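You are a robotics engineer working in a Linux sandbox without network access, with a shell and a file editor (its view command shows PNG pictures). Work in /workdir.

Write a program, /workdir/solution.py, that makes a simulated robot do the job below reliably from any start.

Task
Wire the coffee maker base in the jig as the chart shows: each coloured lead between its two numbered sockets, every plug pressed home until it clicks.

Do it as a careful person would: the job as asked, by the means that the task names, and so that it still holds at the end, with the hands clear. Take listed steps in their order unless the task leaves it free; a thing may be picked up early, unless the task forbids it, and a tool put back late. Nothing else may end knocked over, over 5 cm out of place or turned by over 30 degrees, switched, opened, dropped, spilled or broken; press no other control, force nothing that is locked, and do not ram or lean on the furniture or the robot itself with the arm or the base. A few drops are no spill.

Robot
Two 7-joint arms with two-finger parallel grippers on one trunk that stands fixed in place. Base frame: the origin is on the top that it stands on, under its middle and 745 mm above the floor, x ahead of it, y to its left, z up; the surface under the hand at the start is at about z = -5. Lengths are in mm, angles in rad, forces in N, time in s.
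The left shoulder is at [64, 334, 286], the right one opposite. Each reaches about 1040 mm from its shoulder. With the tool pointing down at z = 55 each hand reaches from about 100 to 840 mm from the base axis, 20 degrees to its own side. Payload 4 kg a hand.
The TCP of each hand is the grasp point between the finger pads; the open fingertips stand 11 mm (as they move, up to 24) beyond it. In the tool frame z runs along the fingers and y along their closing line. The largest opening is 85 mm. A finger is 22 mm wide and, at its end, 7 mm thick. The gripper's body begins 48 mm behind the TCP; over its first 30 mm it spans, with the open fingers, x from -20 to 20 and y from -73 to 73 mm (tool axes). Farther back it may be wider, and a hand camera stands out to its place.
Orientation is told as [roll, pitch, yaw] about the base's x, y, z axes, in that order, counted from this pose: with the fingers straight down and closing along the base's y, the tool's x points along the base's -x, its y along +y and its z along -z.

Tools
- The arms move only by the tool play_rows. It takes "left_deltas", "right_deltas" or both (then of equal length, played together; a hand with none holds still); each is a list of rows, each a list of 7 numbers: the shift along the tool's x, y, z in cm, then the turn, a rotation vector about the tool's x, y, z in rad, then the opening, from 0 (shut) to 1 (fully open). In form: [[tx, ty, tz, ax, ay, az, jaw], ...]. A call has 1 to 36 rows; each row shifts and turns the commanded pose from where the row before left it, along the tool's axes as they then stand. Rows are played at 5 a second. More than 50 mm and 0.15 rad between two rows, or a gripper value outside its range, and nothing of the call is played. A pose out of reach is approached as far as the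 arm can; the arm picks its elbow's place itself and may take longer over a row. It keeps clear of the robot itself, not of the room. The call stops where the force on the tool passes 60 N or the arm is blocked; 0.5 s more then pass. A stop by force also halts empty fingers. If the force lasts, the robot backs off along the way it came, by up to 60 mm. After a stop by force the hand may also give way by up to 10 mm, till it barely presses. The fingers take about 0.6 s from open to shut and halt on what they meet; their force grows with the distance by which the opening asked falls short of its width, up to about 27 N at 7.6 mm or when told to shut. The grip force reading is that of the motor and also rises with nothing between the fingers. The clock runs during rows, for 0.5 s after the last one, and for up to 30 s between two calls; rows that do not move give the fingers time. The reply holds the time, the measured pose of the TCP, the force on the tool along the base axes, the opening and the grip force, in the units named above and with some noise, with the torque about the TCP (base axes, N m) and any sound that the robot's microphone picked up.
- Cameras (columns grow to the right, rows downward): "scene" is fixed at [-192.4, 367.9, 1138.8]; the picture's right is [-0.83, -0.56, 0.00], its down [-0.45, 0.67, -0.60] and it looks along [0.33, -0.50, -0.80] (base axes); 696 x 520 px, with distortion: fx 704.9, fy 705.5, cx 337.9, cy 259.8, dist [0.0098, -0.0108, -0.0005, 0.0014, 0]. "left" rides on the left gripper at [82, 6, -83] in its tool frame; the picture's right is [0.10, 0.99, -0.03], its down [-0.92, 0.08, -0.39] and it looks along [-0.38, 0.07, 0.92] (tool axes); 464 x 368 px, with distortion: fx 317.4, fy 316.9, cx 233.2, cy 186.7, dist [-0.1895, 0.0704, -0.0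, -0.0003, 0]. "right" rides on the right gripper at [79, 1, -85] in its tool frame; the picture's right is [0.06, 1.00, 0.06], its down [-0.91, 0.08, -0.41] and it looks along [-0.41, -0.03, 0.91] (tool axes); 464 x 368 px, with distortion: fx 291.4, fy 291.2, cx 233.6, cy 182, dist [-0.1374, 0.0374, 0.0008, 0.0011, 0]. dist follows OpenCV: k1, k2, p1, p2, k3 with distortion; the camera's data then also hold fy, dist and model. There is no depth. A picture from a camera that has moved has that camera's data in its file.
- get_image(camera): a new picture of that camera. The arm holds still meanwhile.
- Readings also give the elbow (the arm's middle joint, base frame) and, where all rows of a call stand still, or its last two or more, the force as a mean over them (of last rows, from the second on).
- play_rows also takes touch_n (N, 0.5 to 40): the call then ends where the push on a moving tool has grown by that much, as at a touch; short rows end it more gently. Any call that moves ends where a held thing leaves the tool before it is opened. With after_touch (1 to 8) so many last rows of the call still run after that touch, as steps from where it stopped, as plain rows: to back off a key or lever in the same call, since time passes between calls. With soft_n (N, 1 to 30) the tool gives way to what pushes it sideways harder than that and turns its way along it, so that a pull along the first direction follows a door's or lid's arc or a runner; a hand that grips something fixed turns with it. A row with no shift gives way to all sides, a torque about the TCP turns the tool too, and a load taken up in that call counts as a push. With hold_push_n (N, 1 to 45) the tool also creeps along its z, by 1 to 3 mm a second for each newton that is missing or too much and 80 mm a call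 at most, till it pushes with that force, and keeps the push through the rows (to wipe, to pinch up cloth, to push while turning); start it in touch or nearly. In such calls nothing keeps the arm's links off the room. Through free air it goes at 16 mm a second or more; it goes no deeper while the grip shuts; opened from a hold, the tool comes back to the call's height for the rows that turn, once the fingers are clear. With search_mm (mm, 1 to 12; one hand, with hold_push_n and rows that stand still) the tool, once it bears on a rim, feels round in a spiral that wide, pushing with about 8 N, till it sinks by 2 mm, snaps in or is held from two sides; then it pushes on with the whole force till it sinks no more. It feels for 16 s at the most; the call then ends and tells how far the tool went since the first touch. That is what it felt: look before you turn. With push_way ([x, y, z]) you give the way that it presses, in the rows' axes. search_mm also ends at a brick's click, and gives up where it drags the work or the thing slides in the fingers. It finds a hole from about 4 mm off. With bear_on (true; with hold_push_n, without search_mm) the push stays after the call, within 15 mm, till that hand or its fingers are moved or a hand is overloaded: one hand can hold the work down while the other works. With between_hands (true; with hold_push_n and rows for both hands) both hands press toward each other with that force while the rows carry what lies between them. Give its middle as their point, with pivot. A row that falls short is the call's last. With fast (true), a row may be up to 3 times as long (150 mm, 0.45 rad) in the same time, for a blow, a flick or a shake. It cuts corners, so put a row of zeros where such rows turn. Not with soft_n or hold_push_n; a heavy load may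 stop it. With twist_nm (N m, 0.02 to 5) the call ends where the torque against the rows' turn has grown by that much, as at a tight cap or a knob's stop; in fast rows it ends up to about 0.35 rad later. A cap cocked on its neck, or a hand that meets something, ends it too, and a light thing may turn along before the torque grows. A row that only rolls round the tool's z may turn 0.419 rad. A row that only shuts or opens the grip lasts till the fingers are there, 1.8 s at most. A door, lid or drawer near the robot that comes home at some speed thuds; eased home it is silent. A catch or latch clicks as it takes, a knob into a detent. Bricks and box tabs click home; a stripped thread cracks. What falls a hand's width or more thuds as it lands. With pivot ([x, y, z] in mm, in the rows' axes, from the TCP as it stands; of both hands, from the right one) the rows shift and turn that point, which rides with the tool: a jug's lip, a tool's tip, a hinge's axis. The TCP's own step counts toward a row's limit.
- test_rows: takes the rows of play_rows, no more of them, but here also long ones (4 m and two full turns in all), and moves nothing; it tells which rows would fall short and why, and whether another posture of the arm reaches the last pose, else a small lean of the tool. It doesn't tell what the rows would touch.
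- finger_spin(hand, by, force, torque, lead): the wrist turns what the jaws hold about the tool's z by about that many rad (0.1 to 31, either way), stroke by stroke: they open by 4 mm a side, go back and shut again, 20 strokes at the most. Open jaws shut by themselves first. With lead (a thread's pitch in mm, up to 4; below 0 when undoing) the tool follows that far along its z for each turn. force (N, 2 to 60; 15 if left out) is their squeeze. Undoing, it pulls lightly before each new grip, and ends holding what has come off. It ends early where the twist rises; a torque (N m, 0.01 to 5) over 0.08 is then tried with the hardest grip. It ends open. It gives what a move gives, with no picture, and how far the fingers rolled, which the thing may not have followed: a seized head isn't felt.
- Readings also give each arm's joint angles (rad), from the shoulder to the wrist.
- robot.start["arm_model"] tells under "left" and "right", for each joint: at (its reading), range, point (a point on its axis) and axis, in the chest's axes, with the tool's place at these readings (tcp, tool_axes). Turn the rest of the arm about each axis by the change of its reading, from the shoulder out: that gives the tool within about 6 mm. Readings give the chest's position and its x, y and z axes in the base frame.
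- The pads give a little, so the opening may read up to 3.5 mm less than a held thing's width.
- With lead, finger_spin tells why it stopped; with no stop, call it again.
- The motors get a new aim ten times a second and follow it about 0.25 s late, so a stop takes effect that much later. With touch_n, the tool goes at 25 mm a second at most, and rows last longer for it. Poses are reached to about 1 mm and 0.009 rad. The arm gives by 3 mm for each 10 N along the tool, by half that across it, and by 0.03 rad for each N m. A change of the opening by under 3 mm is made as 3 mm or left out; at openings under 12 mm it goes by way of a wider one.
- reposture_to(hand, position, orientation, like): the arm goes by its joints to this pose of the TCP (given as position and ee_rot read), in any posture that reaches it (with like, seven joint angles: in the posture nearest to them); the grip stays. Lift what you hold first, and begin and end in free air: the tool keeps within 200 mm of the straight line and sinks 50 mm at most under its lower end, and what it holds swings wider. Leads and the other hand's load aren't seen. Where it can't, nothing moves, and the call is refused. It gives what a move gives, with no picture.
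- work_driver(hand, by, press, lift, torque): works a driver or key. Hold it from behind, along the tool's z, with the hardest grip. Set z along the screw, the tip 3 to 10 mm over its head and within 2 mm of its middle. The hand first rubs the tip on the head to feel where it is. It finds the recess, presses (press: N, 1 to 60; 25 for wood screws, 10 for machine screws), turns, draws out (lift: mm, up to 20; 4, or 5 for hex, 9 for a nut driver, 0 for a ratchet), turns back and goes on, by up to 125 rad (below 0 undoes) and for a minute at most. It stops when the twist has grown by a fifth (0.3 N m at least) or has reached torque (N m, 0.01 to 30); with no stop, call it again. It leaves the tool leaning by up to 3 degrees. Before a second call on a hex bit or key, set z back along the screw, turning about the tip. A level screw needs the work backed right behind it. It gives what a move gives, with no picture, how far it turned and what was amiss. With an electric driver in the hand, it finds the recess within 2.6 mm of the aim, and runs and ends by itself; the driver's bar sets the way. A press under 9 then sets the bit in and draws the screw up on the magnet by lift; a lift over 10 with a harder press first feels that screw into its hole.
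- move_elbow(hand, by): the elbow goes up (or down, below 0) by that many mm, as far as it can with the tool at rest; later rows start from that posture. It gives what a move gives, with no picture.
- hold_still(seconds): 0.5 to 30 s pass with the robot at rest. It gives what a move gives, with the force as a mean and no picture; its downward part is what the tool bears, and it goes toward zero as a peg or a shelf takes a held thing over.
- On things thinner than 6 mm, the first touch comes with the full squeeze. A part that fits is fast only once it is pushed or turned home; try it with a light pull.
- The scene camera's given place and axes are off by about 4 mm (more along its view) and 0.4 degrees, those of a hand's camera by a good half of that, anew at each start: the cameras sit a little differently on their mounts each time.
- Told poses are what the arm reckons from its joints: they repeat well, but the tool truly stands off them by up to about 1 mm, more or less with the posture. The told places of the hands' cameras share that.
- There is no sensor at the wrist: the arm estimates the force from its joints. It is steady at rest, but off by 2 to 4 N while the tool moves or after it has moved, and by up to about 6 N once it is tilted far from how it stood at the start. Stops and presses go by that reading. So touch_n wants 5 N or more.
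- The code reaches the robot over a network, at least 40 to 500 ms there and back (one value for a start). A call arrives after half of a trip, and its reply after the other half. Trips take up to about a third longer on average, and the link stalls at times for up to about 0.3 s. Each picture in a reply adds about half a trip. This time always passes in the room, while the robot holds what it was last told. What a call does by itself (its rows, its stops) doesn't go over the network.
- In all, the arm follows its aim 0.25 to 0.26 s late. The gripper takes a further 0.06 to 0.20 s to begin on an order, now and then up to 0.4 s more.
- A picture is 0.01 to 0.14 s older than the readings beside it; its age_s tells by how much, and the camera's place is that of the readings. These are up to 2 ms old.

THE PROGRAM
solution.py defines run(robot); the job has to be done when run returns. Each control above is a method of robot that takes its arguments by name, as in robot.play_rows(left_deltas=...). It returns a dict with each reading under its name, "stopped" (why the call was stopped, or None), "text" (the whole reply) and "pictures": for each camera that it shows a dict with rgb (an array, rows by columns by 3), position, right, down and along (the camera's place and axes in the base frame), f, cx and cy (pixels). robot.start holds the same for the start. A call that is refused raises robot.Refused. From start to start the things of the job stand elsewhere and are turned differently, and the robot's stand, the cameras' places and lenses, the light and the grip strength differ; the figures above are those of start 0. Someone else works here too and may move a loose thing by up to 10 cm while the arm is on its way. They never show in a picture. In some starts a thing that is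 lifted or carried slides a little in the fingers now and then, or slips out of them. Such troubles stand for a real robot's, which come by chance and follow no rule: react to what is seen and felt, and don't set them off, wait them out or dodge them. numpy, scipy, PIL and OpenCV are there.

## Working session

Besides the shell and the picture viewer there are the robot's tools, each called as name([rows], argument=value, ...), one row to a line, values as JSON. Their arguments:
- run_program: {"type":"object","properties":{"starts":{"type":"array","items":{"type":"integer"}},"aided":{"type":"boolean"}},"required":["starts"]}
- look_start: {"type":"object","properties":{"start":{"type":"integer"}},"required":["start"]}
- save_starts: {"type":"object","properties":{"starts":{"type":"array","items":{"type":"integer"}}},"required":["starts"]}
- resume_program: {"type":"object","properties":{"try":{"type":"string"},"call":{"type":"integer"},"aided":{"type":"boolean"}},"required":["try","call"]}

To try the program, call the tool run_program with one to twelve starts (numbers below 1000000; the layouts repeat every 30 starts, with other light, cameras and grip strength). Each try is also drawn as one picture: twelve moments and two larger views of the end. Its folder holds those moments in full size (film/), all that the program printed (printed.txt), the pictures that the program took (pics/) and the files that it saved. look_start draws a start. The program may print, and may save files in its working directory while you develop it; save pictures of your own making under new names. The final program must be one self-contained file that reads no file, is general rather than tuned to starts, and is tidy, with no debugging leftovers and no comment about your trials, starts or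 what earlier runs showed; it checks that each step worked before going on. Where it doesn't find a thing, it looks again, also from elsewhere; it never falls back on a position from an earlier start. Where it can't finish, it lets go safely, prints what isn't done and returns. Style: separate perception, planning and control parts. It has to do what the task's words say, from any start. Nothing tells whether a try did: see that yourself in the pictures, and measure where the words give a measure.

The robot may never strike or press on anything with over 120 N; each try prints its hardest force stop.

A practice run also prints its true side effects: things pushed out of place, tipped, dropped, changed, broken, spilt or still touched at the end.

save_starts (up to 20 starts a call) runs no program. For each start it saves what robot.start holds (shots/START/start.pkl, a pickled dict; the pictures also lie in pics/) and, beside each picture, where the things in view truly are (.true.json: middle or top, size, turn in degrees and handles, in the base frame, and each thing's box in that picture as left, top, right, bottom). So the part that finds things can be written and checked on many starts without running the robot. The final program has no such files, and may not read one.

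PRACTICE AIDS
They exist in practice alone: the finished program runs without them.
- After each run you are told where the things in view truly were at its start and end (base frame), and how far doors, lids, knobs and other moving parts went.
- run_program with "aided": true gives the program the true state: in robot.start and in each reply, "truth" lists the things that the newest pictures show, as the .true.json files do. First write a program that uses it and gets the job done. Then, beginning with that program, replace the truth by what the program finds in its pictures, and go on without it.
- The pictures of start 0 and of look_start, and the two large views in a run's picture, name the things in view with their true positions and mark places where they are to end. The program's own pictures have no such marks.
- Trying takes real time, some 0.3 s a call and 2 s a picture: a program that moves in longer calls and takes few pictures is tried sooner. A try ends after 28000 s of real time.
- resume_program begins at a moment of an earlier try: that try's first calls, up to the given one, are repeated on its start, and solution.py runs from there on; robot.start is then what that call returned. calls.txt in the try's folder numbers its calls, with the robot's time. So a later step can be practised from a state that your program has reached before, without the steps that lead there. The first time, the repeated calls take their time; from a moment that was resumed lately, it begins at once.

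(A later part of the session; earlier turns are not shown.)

```bash
cd /workdir && wc -l src/*.py && cat src/80_job.py && cat dev/build.sh
```

```text
    17 src/00_head.py
   121 src/10_geometry.py
   171 src/20_models.py
    91 src/30_view.py
    53 src/31_colours.py
    38 src/32_sockets.py
    84 src/33_jig.py
    71 src/34_chart.py
   201 src/35_plugs.py
    77 src/36_held.py
   175 src/50_motion.py
    71 src/52_cords.py
   186 src/54_grasps.py
   115 src/55_handover.py
   129 src/56_laying.py
    39 src/58_pins.py
   185 src/70_arm.py
   116 src/72_cell.py
   127 src/74_scout.py
   284 src/76_fitter.py
   131 src/80_job.py
  2482 total
ROUNDS, MOVES_PER_ROUND = 3, 7  # how often the leads are gone through, and how many moves one lead gets each time


class Job:
    """Wires one lead after the other, and starts a step afresh if it fails."""

    def __init__(self, robot):
        self.cell = Cell(robot)
        self.scout, self.fitter = Scout(self.cell), Fitter(self.cell)
        self.failed = []  # the grasps of the moves that went wrong
        self.begun = set()  # the colours of the leads that have been handled
        self.trouble = "a plug came out again"

    def wired(self, colour):
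        return sum(plug.socket > 0 for plug in self.cell.lead(colour)) == 2

    def order(self):
        """The leads as the chart lists them; but one with a fallen plug comes after those beside it, to have room."""
        listed = list(self.cell.chart.wiring)

        def rank(colour):
            beside = [other.colour for plug in self.cell.lead(colour) for other in self.cell.plugs
                      if plug.tilt > 0.7 and norm(other.middle - plug.middle) < RACK_OFFSET]
            return max(map(listed.index, [colour, *beside])), len(beside)

        return sorted(listed, key=rank)

    def doubted(self, move):
        """The move, made costlier if its hands take hold as they did in a failed one."""
        move.cost += sum(3 * np.exp(-norm(grasp.p - other.p) / 15 - grasp.angle_to(other))
                         for grasp in move.grasps for other in self.failed) / len(move.grasps)
        return move

    def body_moves(self, plug, *cords):
        """The moves with a plug held by its body. If its mate lies worse than it does, they lay that out too."""
        mate, holes = self.cell.mate(plug), self.cell.jig.holes()
        spread = not mate.stands_in(holes) and (plug.stands_in(holes) or mate.tilt > plug.tilt)
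        return (spreading_moves if spread else hole_moves)(self.cell, plug, *cords)

    def moves_for(self, plug, arm):
        """Takes a close look at a plug with this arm, and returns all that could be done with it."""
        cell = self.cell
        views = self.scout.measure(plug, arm)
        cords = cord_points(views, cell.jig, cell.plugs)
        if plug.stands_in(cell.jig.holes()):
            return self.body_moves(plug, cords)
        cord = trace_cord(views, cell.jig, plug, CORD_LENGTH / 2)
        if plug.colour not in self.begun:
            plug.winding = first_winding(cell.jig, plug, cell.mate(plug), cord)
        return self.body_moves(plug, cords) + handover_moves(cell, plug, cords) + cord_moves(cell, plug, cord, cords)

    def next_moves(self, colour):
        """The moves that could come next with a lead. A standing plug is only looked at if it promises better ones."""
        cell, holes, prospects, moves = self.cell, self.cell.jig.holes(), [], []
        for plug in cell.lead(colour):
            if not plug.stands_in(holes):
                prospects.append((0.0, plug, self.scout.handiest(plug.middle)[0]))
            elif not (plug.socket and cell.mate(plug).stands_in(holes)):
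                best = min(self.body_moves(plug), key=lambda move: move.cost, default=None)
                prospects.append((best.cost, plug, best.arm) if best else
                                 (LAYING, plug, self.scout.handiest(plug.middle)[0]))
        for promise, plug, arm in sorted(prospects, key=lambda prospect: prospect[0]):
            if all(move.cost > promise + 1 for move in moves):
                moves += map(self.doubted, self.moves_for(plug, arm))
        return sorted(moves, key=lambda move: move.cost)

    def advance(self, colour):
        """Makes the next move with a lead."""
        self.scout.search([colour])
        for move in self.next_moves(colour)[:60]:
            self.cell.engage(move.arm)
            way = self.fitter.way_for(move)
            note('MOVE' if way else 'no way', colour, show(move, self.cell.jig))  #D
            if way is not None:
                self.begun.add(colour)
                try:
                    return self.fitter.perform(move, way)
                except Setback:
                    self.failed += move.grasps
                    raise
        raise Setback(f"no hand can take a {colour} plug")

    def attempt(self, step, *arguments):
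        """Runs one step, and returns whether it worked."""
        try:
            step(*arguments)
        except Setback as setback:
            note('SETBACK', setback)  #D
            self.trouble = str(setback)
            return False
        return True

    def prepare(self):
        cell, scout = self.cell, self.scout
        if cell.survey is None:
            scout.find_jig()
        if cell.chart is None:
            scout.read_chart()
        for arm in cell.arms:
            scout.calibrate(arm)
        self.attempt(scout.search, list(cell.chart.wiring))

    def wire(self, colour):
        for _ in range(MOVES_PER_ROUND):
            if not self.wired(colour):
                self.attempt(self.advance, colour)

    def withdraw(self, afresh=False):
        for arm in sorted(self.cell.arms, key=lambda arm: arm in self.cell.parked):
            if not self.attempt(self.cell.park, arm, afresh):
                self.attempt(self.cell.park, arm, True)

    def run(self):
        undone = ["all"]
        if any(self.attempt(self.prepare) for _ in range(ROUNDS)):
            for _ in range(ROUNDS):
                for colour in self.order():
                    self.wire(colour)
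                if not self.attempt(self.scout.inspect):
                    self.withdraw(afresh=True)
                    self.attempt(self.scout.inspect)
                undone = [colour for colour in self.cell.chart.wiring if not self.wired(colour)]
                if not undone:
                    break
                self.withdraw(afresh=True)
        self.withdraw()
        print(f"Leads not wired: {', '.join(undone)} ({self.trouble})." if undone else "All leads are wired.")


def run(robot):
    Job(robot).run()
#!/bin/bash
# build.sh [extra files]: dev build; with no extra files: final build without the #D lines
cd /workdir
if [ $# -eq 0 ]; then cat src/*.py | grep -v '#D$' > solution.py; else cat src/*.py "$@" > solution.py; fi
python3 dev/lint.py
```

```bash
cd /workdir && cat src/00_head.py src/10_geometry.py src/20_models.py src/30_view.py src/31_colours.py
```

```text
"""Wires the coffee maker base in its jig as the chart shows.

Lengths are in mm, angles in rad and forces in N; places are in the base frame
unless a name says otherwise.
"""

import functools
import itertools
import re
from dataclasses import dataclass

import cv2
import numpy as np
from scipy import ndimage
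from scipy.optimize import least_squares, linear_sum_assignment
from scipy.spatial.transform import Rotation

# =============================================================================
# Geometry
# =============================================================================

UP = np.array([0.0, 0.0, 1.0])
TOOL_DOWN = np.diag([-1.0, 1.0, -1.0])
CORNERS = np.array(list(itertools.product((-1.0, 1.0), repeat=3)))


def norm(v):
    return np.linalg.norm(v, axis=-1)


def unit(v):
    v = np.asarray(v, float)
    return v / np.maximum(norm(v), 1e-9)[..., None]


def wrap(angle):
    return (angle + np.pi) % (2 * np.pi) - np.pi


def rot(vector):
    """The rotation matrices of any array of rotation vectors."""
    cross, angle = np.cross(np.eye(3), unit(vector)[..., None, :]), norm(vector)[..., None, None]
    return np.eye(3) + np.sin(angle) * cross + (1 - np.cos(angle)) * cross @ cross


def rot_z(angle):
    return rot(np.multiply.outer(angle, UP))


def rot_vector(matrix):
    return Rotation.from_matrix(matrix).as_rotvec()


def swing(a, b):
    """The smallest rotation that takes the unit vector a to b."""
    axis = np.cross(a, b)
    angle = np.arctan2(norm(axis), np.sum(np.multiply(a, b), -1))
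    return rot(unit(axis) * np.asarray(angle)[..., None])


def heading(v):
    return np.arctan2(v[..., 1], v[..., 0])


def level(angle):
    """The level unit vector with this heading."""
    return np.stack([np.cos(angle), np.sin(angle), np.zeros_like(angle)], -1)


def placed(points, p, R):
    """Points given in a frame, for many places p and axes R of that frame."""
    return points @ np.swapaxes(R, -1, -2) + p[..., None, :]


class Pose:
    """A rigid frame: origin p, and its axes as the columns of R."""

    def __init__(self, p=(0.0, 0.0, 0.0), R=None):
        self.p = np.array(p, float)
        self.R = np.eye(3) if R is None else np.array(R, float)

    def __matmul__(self, other):
        return Pose(self.p + self.R @ other.p, self.R @ other.R)

    def inverse(self):
        return Pose(-self.R.T @ self.p, self.R.T)

    def outward(self, points):
        return np.asarray(points, float) @ self.R.T + self.p

    def inward(self, points):
        return (np.asarray(points, float) - self.p) @ self.R

    def shifted(self, by):
        return Pose(self.p + by, self.R)

    def nudged(self, twist):
        """Shifted by twist[:3] and turned by twist[3:], both in its own axes."""
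        return self @ Pose(twist[:3], rot(twist[3:6]))

    def angle_to(self, other):
        return float(norm(rot_vector(self.R.T @ other.R)))


class Box:
    """A solid box, given by two opposite corners in a frame."""

    def __init__(self, frame, low, high):
        low, high = np.asarray(low, float), np.asarray(high, float)
        self.pose = Pose(frame.outward((low + high) / 2), frame.R)
        self.half = np.abs(high - low) / 2

    def distance(self, points):
        """Signed distance of points from the surface."""
        q = np.abs(self.pose.inward(points)) - self.half
        return norm(np.maximum(q, 0)) + np.minimum(q.max(-1), 0)

    def hides(self, eye, points, grown=0.0):
        """Whether the box lies between the eye and each point."""
        start = self.pose.inward(eye)
        way = self.pose.inward(points) - start
        way = np.where(np.abs(way) < 1e-9, 1e-9, way)
        a, b = (-self.half - grown - start) / way, (self.half + grown - start) / way
        enter, leave = np.minimum(a, b).max(-1), np.maximum(a, b).min(-1)
        return (enter < leave) & (enter < 1) & (leave > 0)


class Rod:
    """A solid capsule between two points."""

    def __init__(self, a, b, radius):
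        self.a, self.way, self.radius = np.asarray(a, float), np.subtract(b, a), radius

    def distance(self, points):
        along = np.clip((points - self.a) @ self.way / max(self.way @ self.way, 1e-9), 0, 1)
        return norm(points - self.a - along[..., None] * self.way) - self.radius


# =============================================================================
# Models: the shapes of the parts at their nominal size, and of the robot
# =============================================================================

# The jig's frame lies on the bench under its middle, with x from its front to its back.
SOCKET_TOP = 46.0
SOCKET_RADIUS = 3.6
CATCH, FUNNEL, FUNNEL_SLOPE = 0.8, 2.9, 0.65  # how far off a pin still goes into a hole, or into its bevelled mouth
SOCKETS = {1: (-45, 80), 2: (0, 80), 3: (-52, 15), 4: (-52, -25),
           5: (-30, -82), 6: (35, -82), 7: (45, 80), 8: (10, -5)}
JIG_PARTS = [  # paint, low corner, high corner
    ("steel", (-100, -130, -20), (100, 130, 10)),
    ("black", (-80, -110, 0), (80, 110, 14)),
    *[("black", (s * 76, -110, 0), (s * 80, 110, 40)) for s in (-1, 1)],
    *[("black", (-80, s * 106, 0), (80, s * 110, 40)) for s in (-1, 1)],
    ("steel", (-26, -50, 0), (50, 26, 27)),
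    ("white", (-64, 68, 0), (64, 104, 46)),
    ("white", (-56, -100, 0), (-18, -69, 46)),
    ("white", (23, -100, 0), (61, -69, 46)),
    ("red", (-75, -50, 14), (-40, 40, 46)),
    ("brass", (-1, -30, 16), (22, 6, 46)),
    *[("blue", (s * 74, t * 48, 10), (s * 98, t * 72, 48)) for s in (-1, 1) for t in (-1, 1)],
]
PAINTS = {"bench": (105, 125, 135), "steel": (130, 132, 135), "black": (35, 35, 35), "white": (206, 203, 191),
          "red": (140, 45, 50), "brass": (150, 125, 70), "blue": (55, 100, 170)}
RACK_OFFSET = 175.0
RACK_HALF = np.array([95.0, 15.0, 16.0])
RACK_HOLES = (-72.0, -27.0, 27.0, 72.0)
LEAD_AREA = np.array([300.0, 400.0, 100.0])  # how far from the jig's middle the leads are looked for

# A plug's frame lies where the pin leaves the body, with z away from the pin and y along the sleeve.
BODY_HALF = np.array([7.0, 7.0, 10.0])
BODY_MIDDLE = np.array([0.0, 0.0, 10.0])
BODY_CORE, BODY_ROUNDING = np.array([4.1, 4.1, 7.65]), 2.9  # its outline is that of this box, grown by this much
PIN_LENGTH = 10.0
SLEEVE_END = np.array([0.0, 15.0, 8.0])
SLEEVE_RADIUS = 3.1
CORD_RADIUS, CORD_LENGTH = 1.6, 280.0
LEAD_COLOURS = {"brown": (110, 58, 35), "red": (185, 32, 32), "blue": (35, 80, 185), "green": (40, 145, 55)}
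LEAD_KEYS = {  # the mix of channels that brings the colour out, its least value, the hues, its least share
    "brown": ((1, -1, 0), 12, (2, 33), 0.14), "red": ((1, -1, 0), 28, (-25, 8.5), 0.35),
    "blue": ((-0.3, -0.7, 1), 30, (205, 240), 0.28), "green": ((-0.5, 1, -0.5), 20, (105, 150), 0.26)}
LOOK_ALIKES = {"brown": ("red", "brass"), "red": ("red",), "blue": ("blue",), "green": ()}

# The chart's frame lies in its face, at the middle of its lower edge, with x up the slope and y to the left.
CHART_WIDTH, CHART_LENGTH, CHART_SLOPE = 420.0, 300.0, np.radians(62.0)
PLAN_ORIGIN, PLAN_SCALE, PLAN_DOT = np.array([137.0, 63.0]), 1.235, 14.5
CHART_BANNERS = [(x, -145.0) for x in (227.0, 172.5, 118.0, 63.5)]

FINGER_HALF_WIDTH = 11.0
HAND_BALLS = np.array(  # x, y, z, radius in the tool frame: knuckles, palm, wrist, cameras
    [(0, s * y, z, r) for s in (-1, 1) for y, z, r in ((26, -30, 17), (37, -45, 20), (50, -66, 21), (18, -66, 24))]
    + [(0, 0, z, 42) for z in (-105, -135, -165, -200, -235)] + [(0, 0, -275, 48), (0, 0, -310, 55)]
    + [(80, 0, -97, 28), (55, 0, -114, 16), (-46, 0, -92, 22), (-46, 0, -112, 22)]
    + [(56, y, -160, 24) for y in (-28, 0, 28)], float)
COLUMN_RADIUS = 52.0
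MAST = [Rod((0, 0, 0), (0, 0, 90), 62), Rod((0, 0, 125), (60, 0, 125), 40), Rod((20, 0, 130), (-60, 0, 700), 28)]


def fingertip_reach(opening):
    """How far the fingertips stand beyond the TCP."""
    return np.sqrt(57.15 ** 2 - (opening / 2 - 5.0) ** 2) - 33.0


def finger_boxes(tool, opening):
    tip, pad = fingertip_reach(opening), opening / 2
    parts = [(11, 0, 7, -6, 0), (11, 0, 13.5, -38, -5), (14, 0, 17, -44, -36), (18, 0, 30, -60, -42),
             (20, -3, 45, -80, -55)]
    return [Box(tool, (-x, side * (pad + y0), tip + z0), (x, side * (pad + y1), tip + z1))
            for side in (-1, 1) for x, y0, y1, z0, z1 in parts]


def finger_points(shut, wide):
    """Points on the space that the fingers sweep between two openings, in the tool frame."""
    tip, inner, outer = fingertip_reach(shut), shut / 2, wide / 2
    points = [(x, y, 0) for x in np.linspace(-11, 11, 7) for y in (inner, (inner + outer + 7) / 2, outer + 7)]
    points += [(x, y, -back) for x in (-11, 11) for y in (inner, outer + 7) for back in (3, 6, 10, 15, 21, 28, 36)]
    points += [(x, outer + 13.5, -back) for x in (-9, -3, 3, 9) for back in (5, 10, 16, 24, 34)]
    points = np.array(points) + (0, 0, tip)
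    return np.r_[points, points * (1, -1, 1)]


class Jig:
    """The coffee maker base in its jig, with the two lead racks beside it."""

    def __init__(self, state):
        self.state = np.array(state, float)
        self.pose, self.scale = Pose(state[:3], rot_z(state[3])), float(state[4])
        self.bench = float(state[2])

    def socket(self, number):
        return self.pose.outward(self.scale * np.array([*SOCKETS[number], SOCKET_TOP]))

    def rack_holes(self):
        return self.pose.outward([(x * self.scale, side * RACK_OFFSET, RACK_HALF[2] * self.scale)
                                  for side in (-1, 1) for x in RACK_HOLES])

    def holes(self):
        return np.r_[self.rack_holes(), [self.socket(number) for number in SOCKETS]]

    def parts(self):
        """Pairs of paint and box."""
        parts = [(paint, Box(self.pose, np.multiply(low, self.scale), np.multiply(high, self.scale)))
                 for paint, low, high in JIG_PARTS]
        half = RACK_HALF * self.scale
        return parts + [("white", Box(self.pose @ Pose((0, side * RACK_OFFSET, 0)), -half, half)) for side in (-1, 1)]

    def hides(self, eye, points, grown=0.0):
        return np.any([box.hides(eye, points, grown) for _, box in self.parts], 0)

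    def distance(self, points):
        """Distance from the jig, the racks and the bench."""
        return np.min([box.distance(points) for _, box in self.parts] + [points[..., 2] - self.bench], 0)


@dataclass
class Chart:
    pose: Pose
    scale: float
    wiring: dict  # colour: its two socket numbers, in the order of the chart's list

    def box(self):
        half, length = CHART_WIDTH * self.scale / 2 + 10, CHART_LENGTH * self.scale + 10
        return Box(self.pose, (-80, -half, -120), (length, half, 6))


@dataclass(eq=False)
class Plug:
    colour: str
    pose: Pose
    scale: float
    socket: int = 0  # the socket that it is home in
    winding: float = 0.0  # grows as it turns; its mate's, less this, is how far the untwisted cord turns on its way
    racked: int = 0  # how often it has been stood up in a rack
    laid: tuple = ()  # the places where it has been laid down

    def at(self, points):
        return self.pose.outward(np.multiply(points, self.scale))

    @property
    def middle(self):
        return self.at(BODY_MIDDLE)

    @property
    def width(self):
        return 2 * BODY_HALF[0] * self.scale

    @property
    def heading(self):
        """Where its sleeve points, once it is stood up by the shortest way."""
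        return heading(swing(self.pose.R[:, 2], UP) @ self.pose.R[:, 1])

    @property
    def tilt(self):
        return np.arccos(np.clip(self.pose.R[2, 2], -1, 1))

    def move_to(self, pose):
        before, self.pose = self.heading, pose
        self.winding += wrap(self.heading - before)

    def stands_in(self, holes):
        return self.tilt < 0.2 and norm(holes - self.pose.p).min() < 5

    def body(self):
        return Box(self.pose, (BODY_MIDDLE - BODY_HALF) * self.scale, (BODY_MIDDLE + BODY_HALF) * self.scale)

    def sleeve(self):
        return Rod(self.at(SLEEVE_END * (1, 0.5, 1)), self.at(SLEEVE_END * (1, 1.3, 1)), SLEEVE_RADIUS * self.scale)


# =============================================================================
# Perception
# =============================================================================

class Mount:
    """How a hand camera truly sits, as a twist away from its told place, and how it shows colours."""

    def __init__(self):
        self.twist = np.zeros(6)
        self.doubt = np.inf
        self.cast, self.hue_shift = np.ones(3), 0.0


class View:
    """One picture of a hand camera, with the hand's state when it was taken."""

    def __init__(self, picture, mount, tool, opening):
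        self.rgb = np.ascontiguousarray(picture["rgb"], np.uint8)
        self.size = np.array(self.rgb.shape[1::-1])
        self.focal = np.array([picture["f"], picture.get("fy", picture["f"])], float)
        self.centre = np.array([picture["cx"], picture["cy"]], float)
        self.lens = np.array(picture.get("dist", np.zeros(5)), float)
        u, _, v = np.linalg.svd(np.array([picture[k] for k in ("right", "down", "along")], float).T)
        self.told = Pose(picture["position"], u @ v)
        self.mount, self.tool, self.opening = mount, tool, opening
        self.sockets, self.covers = {}, {}
        self.update()

    def update(self):
        """Takes over the newest estimate of the mount."""
        self.pose = self.told.nudged(self.mount.twist)
        self.__dict__.pop("unhidden", None)

    def pixels(self, local):
        """Pixels of points in the camera's own frame."""
        k1, k2, p1, p2, k3 = self.lens
        flat = np.clip(local[..., :2] / np.maximum(local[..., 2:], 1e-3), -1.5, 1.5)
        x, y = flat[..., 0], flat[..., 1]
        r2 = x * x + y * y
        gain = 1 + r2 * (k1 + r2 * (k2 + r2 * k3))
        bent = np.stack([x * gain + 2 * p1 * x * y + p2 * (r2 + 2 * x * x),
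                         y * gain + 2 * p2 * x * y + p1 * (r2 + 2 * y * y)], -1)
        return np.where(r2[..., None] < 1.7, bent, 2 * flat) * self.focal + self.centre

    def project(self, points):
        return self.pixels(self.pose.inward(points))

    def rays(self, pixels):
        flat = ((np.asarray(pixels, float) - self.centre) / self.focal).reshape(-1, 1, 2)
        flat = cv2.undistortPointsIter(flat, np.eye(3), self.lens, None, None, (3, 30, 1e-8))
        local = np.c_[flat.reshape(-1, 2), np.ones(len(flat))]
        return unit(local @ self.pose.R.T).reshape(np.shape(pixels)[:-1] + (3,))

    def on_plane(self, pixels, point, normal=UP):
        rays = self.rays(pixels)
        return self.pose.p + rays * (np.dot(point - self.pose.p, normal) / (rays @ normal))[..., None]

    def mm_per_pixel(self, point):
        return norm(point - self.pose.p) / self.focal[0]

    def silhouette(self, boxes, grown):
        mask = np.zeros(self.rgb.shape[:2], np.float32)
        for box in boxes:
            outline = self.project(box.pose.outward(CORNERS * (box.half + grown)))
            cv2.fillConvexPoly(mask, cv2.convexHull(np.round(outline).astype(np.int32)), 1)
        return mask

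    def unhidden(self):
        """1 where the hand's own fingers don't cover the picture."""
        return 1 - self.silhouette(finger_boxes(self.tool, self.opening), 0.7)

    def shows(self, points):
        return sample(self.unhidden, self.project(points)) > 0.99


def sample(image, pixels):
    """Interpolated values of an image; 0 outside it."""
    flat = np.asarray(pixels, np.float32).reshape(-1, 2)
    grid = np.resize(flat, (len(flat) // 512 + 1, 512, 2))
    values = cv2.remap(image, grid, None, cv2.INTER_LINEAR)
    values = values.reshape((-1,) + image.shape[2:])[:len(flat)]
    return values.reshape(np.shape(pixels)[:-1] + image.shape[2:])


def plane_grid(frame, half_x, half_y, step):
    """Points of a frame's x-y plane: rows along y, columns along x."""
    x, y = np.meshgrid(*(step * np.arange(-round(h / step), round(h / step) + 1) for h in (half_x, half_y)))
    return frame.outward(np.stack([x, y, np.zeros_like(x)], -1))


def hue_of(rgb):
    """Hue in degrees, from -60 to 300."""
    return (cv2.cvtColor(np.float32(rgb), cv2.COLOR_RGB2HSV)[..., 0] + 60) % 360 - 60


def disc(radius):
    return cv2.getStructuringElement(cv2.MORPH_ELLIPSE, (2 * radius + 1,) * 2)


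def balance_colours(views, jig):
    """Sets one camera's colour cast from the jig's white parts, and its hue shift from the green lead."""
    mount, whites, greens = views[0].mount, [], []
    tops = np.concatenate([box.pose.outward(plane_grid(Pose(UP), 0.7, 0.7, 0.2).reshape(-1, 3) * box.half)
                           for paint, box in jig.parts if paint == "white"])
    for view in views:
        colours = sample(view.rgb, view.project(tops))[view.shows(tops) & ~jig.hides(view.pose.p, tops + UP)]
        whites.extend(colours[(colours.max(1) < 250) & (colours.min(1) > 70)] / np.array(PAINTS["white"]))
    if len(whites) > 30:
        cast = np.median(unit(whites), 0)
        mount.cast = cast / cast.mean()
    for view in views:
        colours = sample(view.rgb, view.project(plane_grid(jig.pose.shifted(20 * UP), 110, 260, 2.0))) / mount.cast
        greens.extend(hue_of(colours)[colours[..., 1] - colours[..., ::2].max(-1) > 40])
    if len(greens) > 30:
        mount.hue_shift = float(np.clip(np.median(greens) - 128, -8, 8))


def lead_cover(view, colour):
    """How much of each pixel has a lead's colour, from 0 to 1."""
    if colour not in view.covers:
        weights, least, (low, high), share = LEAD_KEYS[colour]
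        image = cv2.GaussianBlur(np.float32(view.rgb / view.mount.cast), (0, 0), 0.6)
        depth = image @ np.float32(weights)
        hue = hue_of(image) - view.mount.hue_shift
        tinted = (depth > least) & (hue > low) & (hue < high)
        sure = tinted & (depth > share * image.max(-1))
        sure = np.uint8(sure & (cv2.blur(np.float32(sure), (3, 3)) > 0.3))
        glare = np.uint8(tinted & (sure == 0)) & cv2.morphologyEx(sure, cv2.MORPH_CLOSE, disc(14))
        sure |= cv2.dilate(cv2.erode(glare, disc(2)), disc(4)) & glare
        if colour == "brown":
            sure[cv2.dilate(lead_cover(view, "red"), disc(2)) > 0.5] = 0
        full = cv2.dilate(depth * sure, disc(2))
        none = np.minimum(cv2.erode(depth, disc(3)), 0.5 * least)
        cover = np.clip((depth - none) / np.maximum(full - none, 1), 0, 1) * (full > 0)
        view.covers[colour] = np.float32(np.maximum(cover, cv2.erode(sure, disc(2))))
    return view.covers[colour]


def look_alikes(view, jig, colour):
    """1 where the jig's own parts have a lead's colour."""
    return view.silhouette([box for paint, box in jig.parts if paint in LOOK_ALIKES[colour]], 1.5)
```

```bash
cd /workdir && cat src/70_arm.py src/72_cell.py src/74_scout.py
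```

```text
# =============================================================================
# Control
# =============================================================================

MAX_OPENING = 85.0
TOUCH, PROBE, PUSH, HARDEST = 10.0, 28.0, 40.0, 50.0  # forces: to notice a thing, to try a socket, to push a plug home


class Setback(Exception):
    """A step didn't work out."""


class Link:
    """The robot's controls, with the newest readings and a count of the clicks heard."""

    def __init__(self, robot):
        self.robot = robot
        self.readings = dict(robot.start)
        self.sounds = []  #D
        self.clicks = 0

    def call(self, control, **arguments):
        try:
            reply = getattr(self.robot, control)(**arguments)
        except self.robot.Refused as refusal:
            raise Setback(f"{control} was refused: {refusal}") from refusal
        self.readings.update(reply)
        self.sounds += [line for line in reply["text"].splitlines() if line.startswith("heard")]  #D
        self.clicks += any(line.startswith("heard") and ("snap" in line or "click" in line)
                           for line in reply["text"].splitlines())
        return reply


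def rows_through(start, poses, opening):
    """The rows that take a hand's aim from start through the poses."""
    rows = []
    for pose in poses:
        step = start.inverse() @ pose
        rows.append([*(step.p / 10).tolist(), *rot_vector(step.R).tolist(), float(opening) / MAX_OPENING])
        start = pose
    return rows


def paced(start, poses, step, turn):
    """Poses along the same way, at most step and turn apart, and slower at both ends."""
    knots = [start, *poses]
    marks = np.cumsum([0] + [max(norm(b.p - a.p) / step, a.angle_to(b) / turn, 1e-6) for a, b in zip(knots, poses)])
    speeds = np.ones(int(np.ceil(marks[-1])) + 1)
    speeds[[0, -1]] = 0.65, 0.35
    result = []
    for mark in np.cumsum(speeds) / speeds.sum() * marks[-1]:
        i = min(np.searchsorted(marks, mark) - 1, len(poses) - 1)
        part = (mark - marks[i]) / (marks[i + 1] - marks[i])
        whole = knots[i].inverse() @ knots[i + 1]
        result.append(knots[i] @ Pose(part * whole.p, rot(part * rot_vector(whole.R))))
    return result


class Arm:
    """One arm, with its gripper and camera."""

    def __init__(self, link, side):
        self.link, self.side = link, side
        chest = Pose(link.readings["chest position"], np.transpose(link.readings["chest axes"]))
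        self.reach = Reach(link.readings["arm_model"][side], chest)
        self.mount = Mount()
        self.aim = self.pose
        self.opening = min(self.width, MAX_OPENING)
        self.free_moves = 0
        self.view = View(link.robot.start["pictures"][side], self.mount, self.pose, self.width)

    def reading(self, name):
        return np.array(self.link.readings[f"{self.side}_{name}"], float)

    @property
    def pose(self):
        turn = Rotation.from_euler("xyz", self.reading("ee_rot")).as_matrix()
        return Pose(self.reading("position"), turn @ TOOL_DOWN)

    @property
    def width(self):
        return float(self.reading("width"))

    @property
    def force(self):
        return self.reading("ft_force")

    @property
    def spin(self):
        return float(self.reach.spin_sign * self.reading("joint angles")[6])

    @property
    def holding(self):
        return self.opening == 0

    @property
    def windup(self):
        """How far the upper arm or the forearm is rolled out of the plain posture."""
        return np.abs(self.reading("joint angles")[[2, 4]]).max()

    def solids(self):
        """Its hand and forearm, as they stand."""
        wrist = self.reach.wrist(self.aim.p, self.aim.R[:, 2])
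        balls = zip(self.aim.outward(HAND_BALLS[:, :3]), HAND_BALLS[:, 3])
        return (finger_boxes(self.aim, self.width) + [Rod(centre, centre, radius) for centre, radius in balls]
                + [Rod(wrist, self.reach.elbow(wrist), COLUMN_RADIUS + 10)])

    def look(self):
        reply = self.link.call("get_image", camera=self.side)
        self.view = View(reply["pictures"][self.side], self.mount, self.pose, self.width)
        return self.view

    def can_follow(self, *legs):
        """Whether the robot finds all of these ways, one after the other, within the arm's reach."""
        stride = 1 + sum(map(len, legs)) // (36 - len(legs))
        rows = rows_through(self.aim, [pose for leg in legs for pose in leg[::-stride][::-1]], self.opening)
        try:
            return "every row is in reach" in self.link.call("test_rows", **{f"{self.side}_deltas": rows})["text"]
        except Setback:
            return False

    def play(self, poses, **options):
        """Takes the aim through the poses, one to a row. Returns why the robot stopped early, or None."""
        for first in range(0, len(poses), 36):
            part = poses[first:first + 36]
            rows = rows_through(self.aim, part, self.opening)
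            reply = self.link.call("play_rows", **{f"{self.side}_deltas": rows}, **options)
            row = re.search(r"stopped in row (\d+).*on the row's line", reply["text"])
            if row:
                way = [self.aim, *part][:int(row[1]) + 1]
                along = next((unit(way[-1].p - pose.p) for pose in way[::-1] if norm(way[-1].p - pose.p) > 0.01), UP)
                self.aim = way[-1].shifted(along * ((self.pose.p - way[-1].p) @ along))
            else:
                self.aim = self.pose if reply["stopped"] or "now the measured" in reply["text"] else part[-1]
            if reply["stopped"]:
                return reply["stopped"]
        return None

    def follow(self, poses, step=45.0, turn=0.14, **options):
        """Moves through free air, and checks that the hand arrived."""
        stopped = self.play(paced(self.aim, poses, step, turn) + [poses[-1]], **options)
        if stopped or norm(self.pose.p - self.aim.p) > 9 or self.pose.angle_to(self.aim) > 0.06:
            self.aim, self.free_moves = self.pose, 0
            raise Setback(f"the {self.side} hand didn't arrive ({stopped or 'out of reach'})")
        self.free_moves += 1
        miss = self.aim.inverse() @ self.pose
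        self.aim = self.aim.nudged(np.r_[miss.p, rot_vector(miss.R)] * max(1 / self.free_moves, 0.1))

    def unwind(self, goal):
        """Goes to a pose by the joints, into the plain posture with the elbow up."""
        turn = self.reach.turn_sign * heading(goal.p - self.reach.shoulder)
        self.link.call("reposture_to", hand=self.side, position=goal.p.tolist(), like=[turn, 0.4, 0, 1.4, 0, 1.3, 0],
                       orientation=Rotation.from_matrix(goal.R @ TOOL_DOWN).as_euler("xyz").tolist())
        self.aim, self.free_moves = self.pose, 0

    def feel(self, by, force, step=1.5):
        """Shifts the hand until the push on it has grown by force. Returns whether it met something."""
        count = int(norm(by) / step) + 1
        return bool(self.play([self.aim.shifted(by * (i + 1) / count) for i in range(count)], touch_n=force))

    def close_in(self, goal, way, distances):
        """Comes toward a goal from the side way, taking a better aim at each of the distances from it.

        Returns whether it met something.
        """
        trim, unloaded = np.zeros(3), self.force
        for distance in distances:
            if (self.feel(goal + distance * way + trim - self.aim.p, TOUCH, 3.0 if distance > 5 else 1.5)
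                    or (self.force - unloaded) @ way > TOUCH):
                return True
            miss = goal - self.pose.p
            miss -= way * (miss @ way)
            trim += np.clip(0.7 * miss, -1.5, 1.5)
            note('  close', distance, miss)  #D
        return False

    def grip(self, opening):
        self.opening = opening
        self.play([self.aim] * 2)

    def release(self):
        if self.holding:
            self.grip(max(self.width + RELEASE, PINCH))


BENCH_GUESS = -5.0
CLEAR_HEIGHT = 340.0  # of the TCP: over everything that stands on the bench


class Cell:
    """Both arms and what is known of the bench. A hand that holds nothing makes way for the other one."""

    def __init__(self, robot):
        self.link = Link(robot)
        self.arms = [Arm(self.link, side) for side in ("left", "right")]
        self.posts = [MAST[0]] + [Rod(arm.reach.shoulder * (1, 1, 0), arm.reach.shoulder + 20 * UP, COLUMN_RADIUS)
                                  for arm in self.arms]
        self.parked = set()
        self.survey = self.chart = None
        self.plugs, self.lost = [], []

    @property
    def jig(self):
        return self.survey.jig

    def other(self, arm):
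        return self.arms[arm is self.arms[0]]

    def lead(self, colour):
        return [plug for plug in self.plugs if plug.colour == colour]

    def mate(self, plug):
        return next(other for other in self.lead(plug.colour) if other is not plug)

    def lose(self, plug):
        """Takes a plug off the record, to be looked for again."""
        if plug in self.plugs:
            self.plugs.remove(plug)
            self.lost.append(plug)
            plug.socket = 0

    def space(self, arm, without=None):
        room = self.posts + MAST[1:]
        if self.survey is None:
            return Space(arm.reach, CLEAR_HEIGHT - TRAVEL_HEIGHT - 30, [], room)
        jig, idle = self.jig, self.other(arm)
        rest = idle.aim if idle.holding else self.rest_pose(idle)
        elbow = idle.reach.elbow(idle.reach.wrist(rest.p, rest.R[:, 2]))
        room += [Rod(idle.reach.shoulder, elbow, COLUMN_RADIUS + 10), *(idle.solids() if idle.holding else [])]
        room += [Box(jig.pose, (-230, side * 335, -50), (900, side * 900, 125)) for side in (-1, 1)]
        room.append(Box(jig.pose, (230, -900, -50), (900, -240, 125)))
        room.append(Box(jig.pose, (260, 240, -50), (900, 900, 300)))
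        room.append(self.chart.box() if self.chart else Box(jig.pose, (110, -500, -50), (900, 500, 290)))
        work = [box for _, box in jig.parts]
        for plug in self.plugs:
            if plug is not without:
                work += [plug.body(), plug.sleeve()]
        return Space(arm.reach, jig.bench, work, room)

    @staticmethod
    def rest_pose(arm):
        shoulder = arm.reach.shoulder
        p = (shoulder + 380 * level(-0.1 if arm.side == "left" else -1.1)) * (1, 1, 0) + (CLEAR_HEIGHT + 40) * UP
        return Pose(p, arm.reach.neutral(p, -UP) @ rot_z(np.clip(arm.spin, -1.5, 1.5)))

    def way_to(self, arm, goal, then=()):
        """A way from the hand's place to the goal that the robot can follow and go on from; or None."""
        space = self.space(arm)
        start = space.above(arm.aim, arm.opening)
        for poses, _ in routes(space, start, arm.spin, goal, arm.opening):
            if arm.can_follow([start], poses, *then):
                return [start, *poses]
        return None

    def travel(self, arm, goal):
        way = self.way_to(arm, goal)
        if way is not None:
            arm.follow(way)
        return way is not None

    def rise(self, arm):
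        """Takes a hand straight up to the clear height, drawing it in where the arm is too short."""
        goal = arm.aim.shifted(UP * max(0.0, CLEAR_HEIGHT - arm.aim.p[2]))
        poses = [arm.aim.shifted((goal.p - arm.aim.p) * part) for part in (0.33, 0.67, 1.0)]
        for pose in poses:
            while norm(arm.reach.wrist(pose.p, pose.R[:, 2]) - arm.reach.shoulder) > arm.reach.far - 15:
                pose.p += 5 * unit((arm.reach.shoulder - pose.p) * (1, 1, 0))
        arm.follow(poses)

    def park(self, arm, afresh=False):
        if afresh or (arm not in self.parked and (arm.windup > 1.4 or not self.travel(arm, self.rest_pose(arm)))):
            self.rise(arm)
            p = self.rest_pose(arm).p
            arm.unwind(Pose(p, arm.reach.neutral(p, -UP)))
            note('unwound', arm.side, arm.reading('joint angles'))  #D
        self.parked.add(arm)

    def engage(self, arm):
        self.park(self.other(arm))
        if arm.windup > 1.9:
            self.park(arm, afresh=True)
        self.parked.discard(arm)

    def look(self, arm):
        view = arm.look()
        self.survey.add(view, [plug.socket for plug in self.plugs])
        return view

    def vantage(self, arm, target, ranges, earlier=(), turned=False):
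        return viewpoints(self.space(arm), self.jig, arm.aim, arm.spin, arm.view, target, ranges, earlier,
                          arm.opening, turned)

    def look_at(self, arm, target, ranges, earlier=(), turned=False):
        """A new picture of a place, from another side than the earlier ones."""
        self.engage(arm)
        for pose in itertools.islice(self.vantage(arm, target, ranges, earlier, turned), 12):
            if self.travel(arm, pose):
                return self.look(arm)
        raise Setback(f"the {arm.side} hand finds no place to look from")


CLOSE, WIDE = (170, 195, 230), (270, 310)  # distances to look from


class Scout:
    """Takes the hands' cameras about to find the jig, the chart and the plugs."""

    def __init__(self, cell):
        self.cell = cell

    def find_jig(self):
        cell, (left, right) = self.cell, self.cell.arms
        for arm in cell.arms:
            cell.rise(arm)
        for arm, place in ((left, (230, -190)), (left, (330, -40)), (right, (380, -330)), (left, (330, 150))):
            cell.engage(arm)
            if cell.travel(arm, Pose((*place, CLEAR_HEIGHT), TOOL_DOWN)):
                jig = find_jig(arm.look(), BENCH_GUESS)
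                if jig is not None:
                    survey = Survey(jig)
                    survey.add(arm.view)
                    if survey.views:
                        cell.survey = survey
                        return
        raise Setback("the jig wasn't found")

    def read_chart(self):
        cell, (left, right) = self.cell, self.cell.arms
        for arm, place, yaw, pitch in ((left, (10, 30), 0, 0.6), (left, (10, -60), 0, 0.7), (left, (10, 120), 0, 0.7),
                                       (left, (0, 0), -0.4, 0.6), (left, (0, 0), 0.4, 0.6), (right, (30, 60), 0, 0.5)):
            cell.engage(arm)
            p = cell.jig.pose.outward((*place, CLEAR_HEIGHT - cell.jig.bench))
            if cell.travel(arm, Pose(p, rot_z(yaw) @ rot((0, -pitch, 0)) @ TOOL_DOWN)):
                cell.chart = read_chart(arm.look(), cell.jig.bench)
                if cell.chart is not None:
                    return
        raise Setback("the chart couldn't be read")

    def calibrate(self, arm):
        """Looks at the sockets from several sides, which shows where they are and how the camera sits."""
        cell = self.cell
        views = [view for view in cell.survey.views if view.mount is arm.mount]
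        while len(views) < 4 or (len(views) < 8 and arm.mount.doubt > 0.8):
            views.append(cell.look_at(arm, cell.jig.socket(8), (200, 240, 290), views, turned=True))
        balance_colours(views, cell.jig)
        note('cal', arm.side, len(views), cell.jig.state, arm.mount.doubt, arm.mount.cast, arm.mount.hue_shift)  #D

    def handiest(self, place):
        """The arms, with the one first that looks at a place most easily."""
        over = place + 120 * UP

        def ease(arm):
            return min(arm.reach.slack(over, arm.reach.neutral(over, -UP)), 20) - 30 * (arm in self.cell.parked)

        return sorted(self.cell.arms, key=ease, reverse=True)

    def record(self, seen):
        """Puts a plug on record, unless it is there already."""
        cell = self.cell
        if all(norm(plug.middle - seen.middle) > 12 for plug in cell.lead(seen.colour)):
            plug = min((plug for plug in cell.lost if plug.colour == seen.colour),
                       key=lambda plug: norm(plug.middle - seen.middle), default=seen)
            plug.move_to(seen.pose)
            cell.plugs.append(plug)
            if plug in cell.lost:
                cell.lost.remove(plug)
            else:
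                for plug, mate in itertools.permutations(cell.lead(seen.colour), 2):
                    plug.winding = first_winding(cell.jig, plug, mate)

    def search(self, colours):
        """Looks round until both plugs of each of these colours are on record."""
        cell, jig = self.cell, self.cell.jig

        def missing():
            return [colour for colour in colours if sum(plug.colour == colour for plug in cell.plugs) < 2]

        rounds = [(0, -165), (0, 165), (0, 0), (-110, -140), (110, -140), (110, 140), (-110, 140), (-130, 0),
                  (0, -280), (0, 280)]
        last_seen = [jig.pose.inward(plug.middle)[:2] for plug in cell.lost if plug.colour in colours]
        for place in jig.pose.outward([(*spot, 25) for spot in last_seen + rounds]):
            views = []
            for _ in range(3):
                if not missing():
                    return
                try:
                    views.append(cell.look_at(self.handiest(place)[0], place, WIDE, views))
                except Setback:
                    break
                for colour in missing():
                    for sighting in find_plugs(views, cell.jig, colour, place, 250):
                        note('search', colour, cell.jig.pose.inward(sighting.plug.middle), sighting.misfit)  #D
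                        if sighting.misfit < 0.5 and colour in missing():
                            self.record(sighting.plug)
                if len(views) > 1 and not any(plug.colour in missing() for plug in cell.plugs):
                    break
        if missing():
            raise Setback(f"not both plugs were found of: {', '.join(missing())}")

    def measure(self, plug, arm):
        """Finds how a plug lies, from close by, and returns the views. If it has gone, it is taken off the record."""
        cell, views, best = self.cell, [], None
        mates = [other for other in cell.plugs if other.colour == plug.colour and other is not plug]
        while len(views) < (5 if best else 3) and not (
                best and best.sure and (len(views) > 3 or best.plug.stands_in(cell.jig.holes()))):
            views.append(cell.look_at(arm, best.plug.middle if best else plug.middle, CLOSE, views))
            best = next((sighting for sighting in find_plugs(views[-4:], cell.jig, plug.colour, plug.middle, 40)
                         if sighting.misfit < 0.6
                         and all(norm(sighting.plug.middle - mate.middle) > 11 for mate in mates)), None)
        if best is None and still_home(views, cell.jig, plug):
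            return views
        if best is None:
            cell.lose(plug)
            raise Setback(f"a {plug.colour} plug is no longer where it was")
        note('measure', arm.side, len(views), best.misfit, best.lead, best.views, truly(best.plug))  #D
        plug.move_to(best.plug.pose)
        return views[-4:]

    def inspect(self):
        """Looks over the sockets, and takes those plugs off the record that are no longer in them."""
        cell, middle, views = self.cell, self.cell.jig.socket(8), []
        for _ in range(3):
            views.append(cell.look_at(self.handiest(middle)[0], middle, WIDE, views))
        for plug in [plug for plug in cell.plugs if plug.socket and not still_home(views, cell.jig, plug)]:
            note('NOT HOME', plug.colour, plug.socket)  #D
            cell.lose(plug)
```

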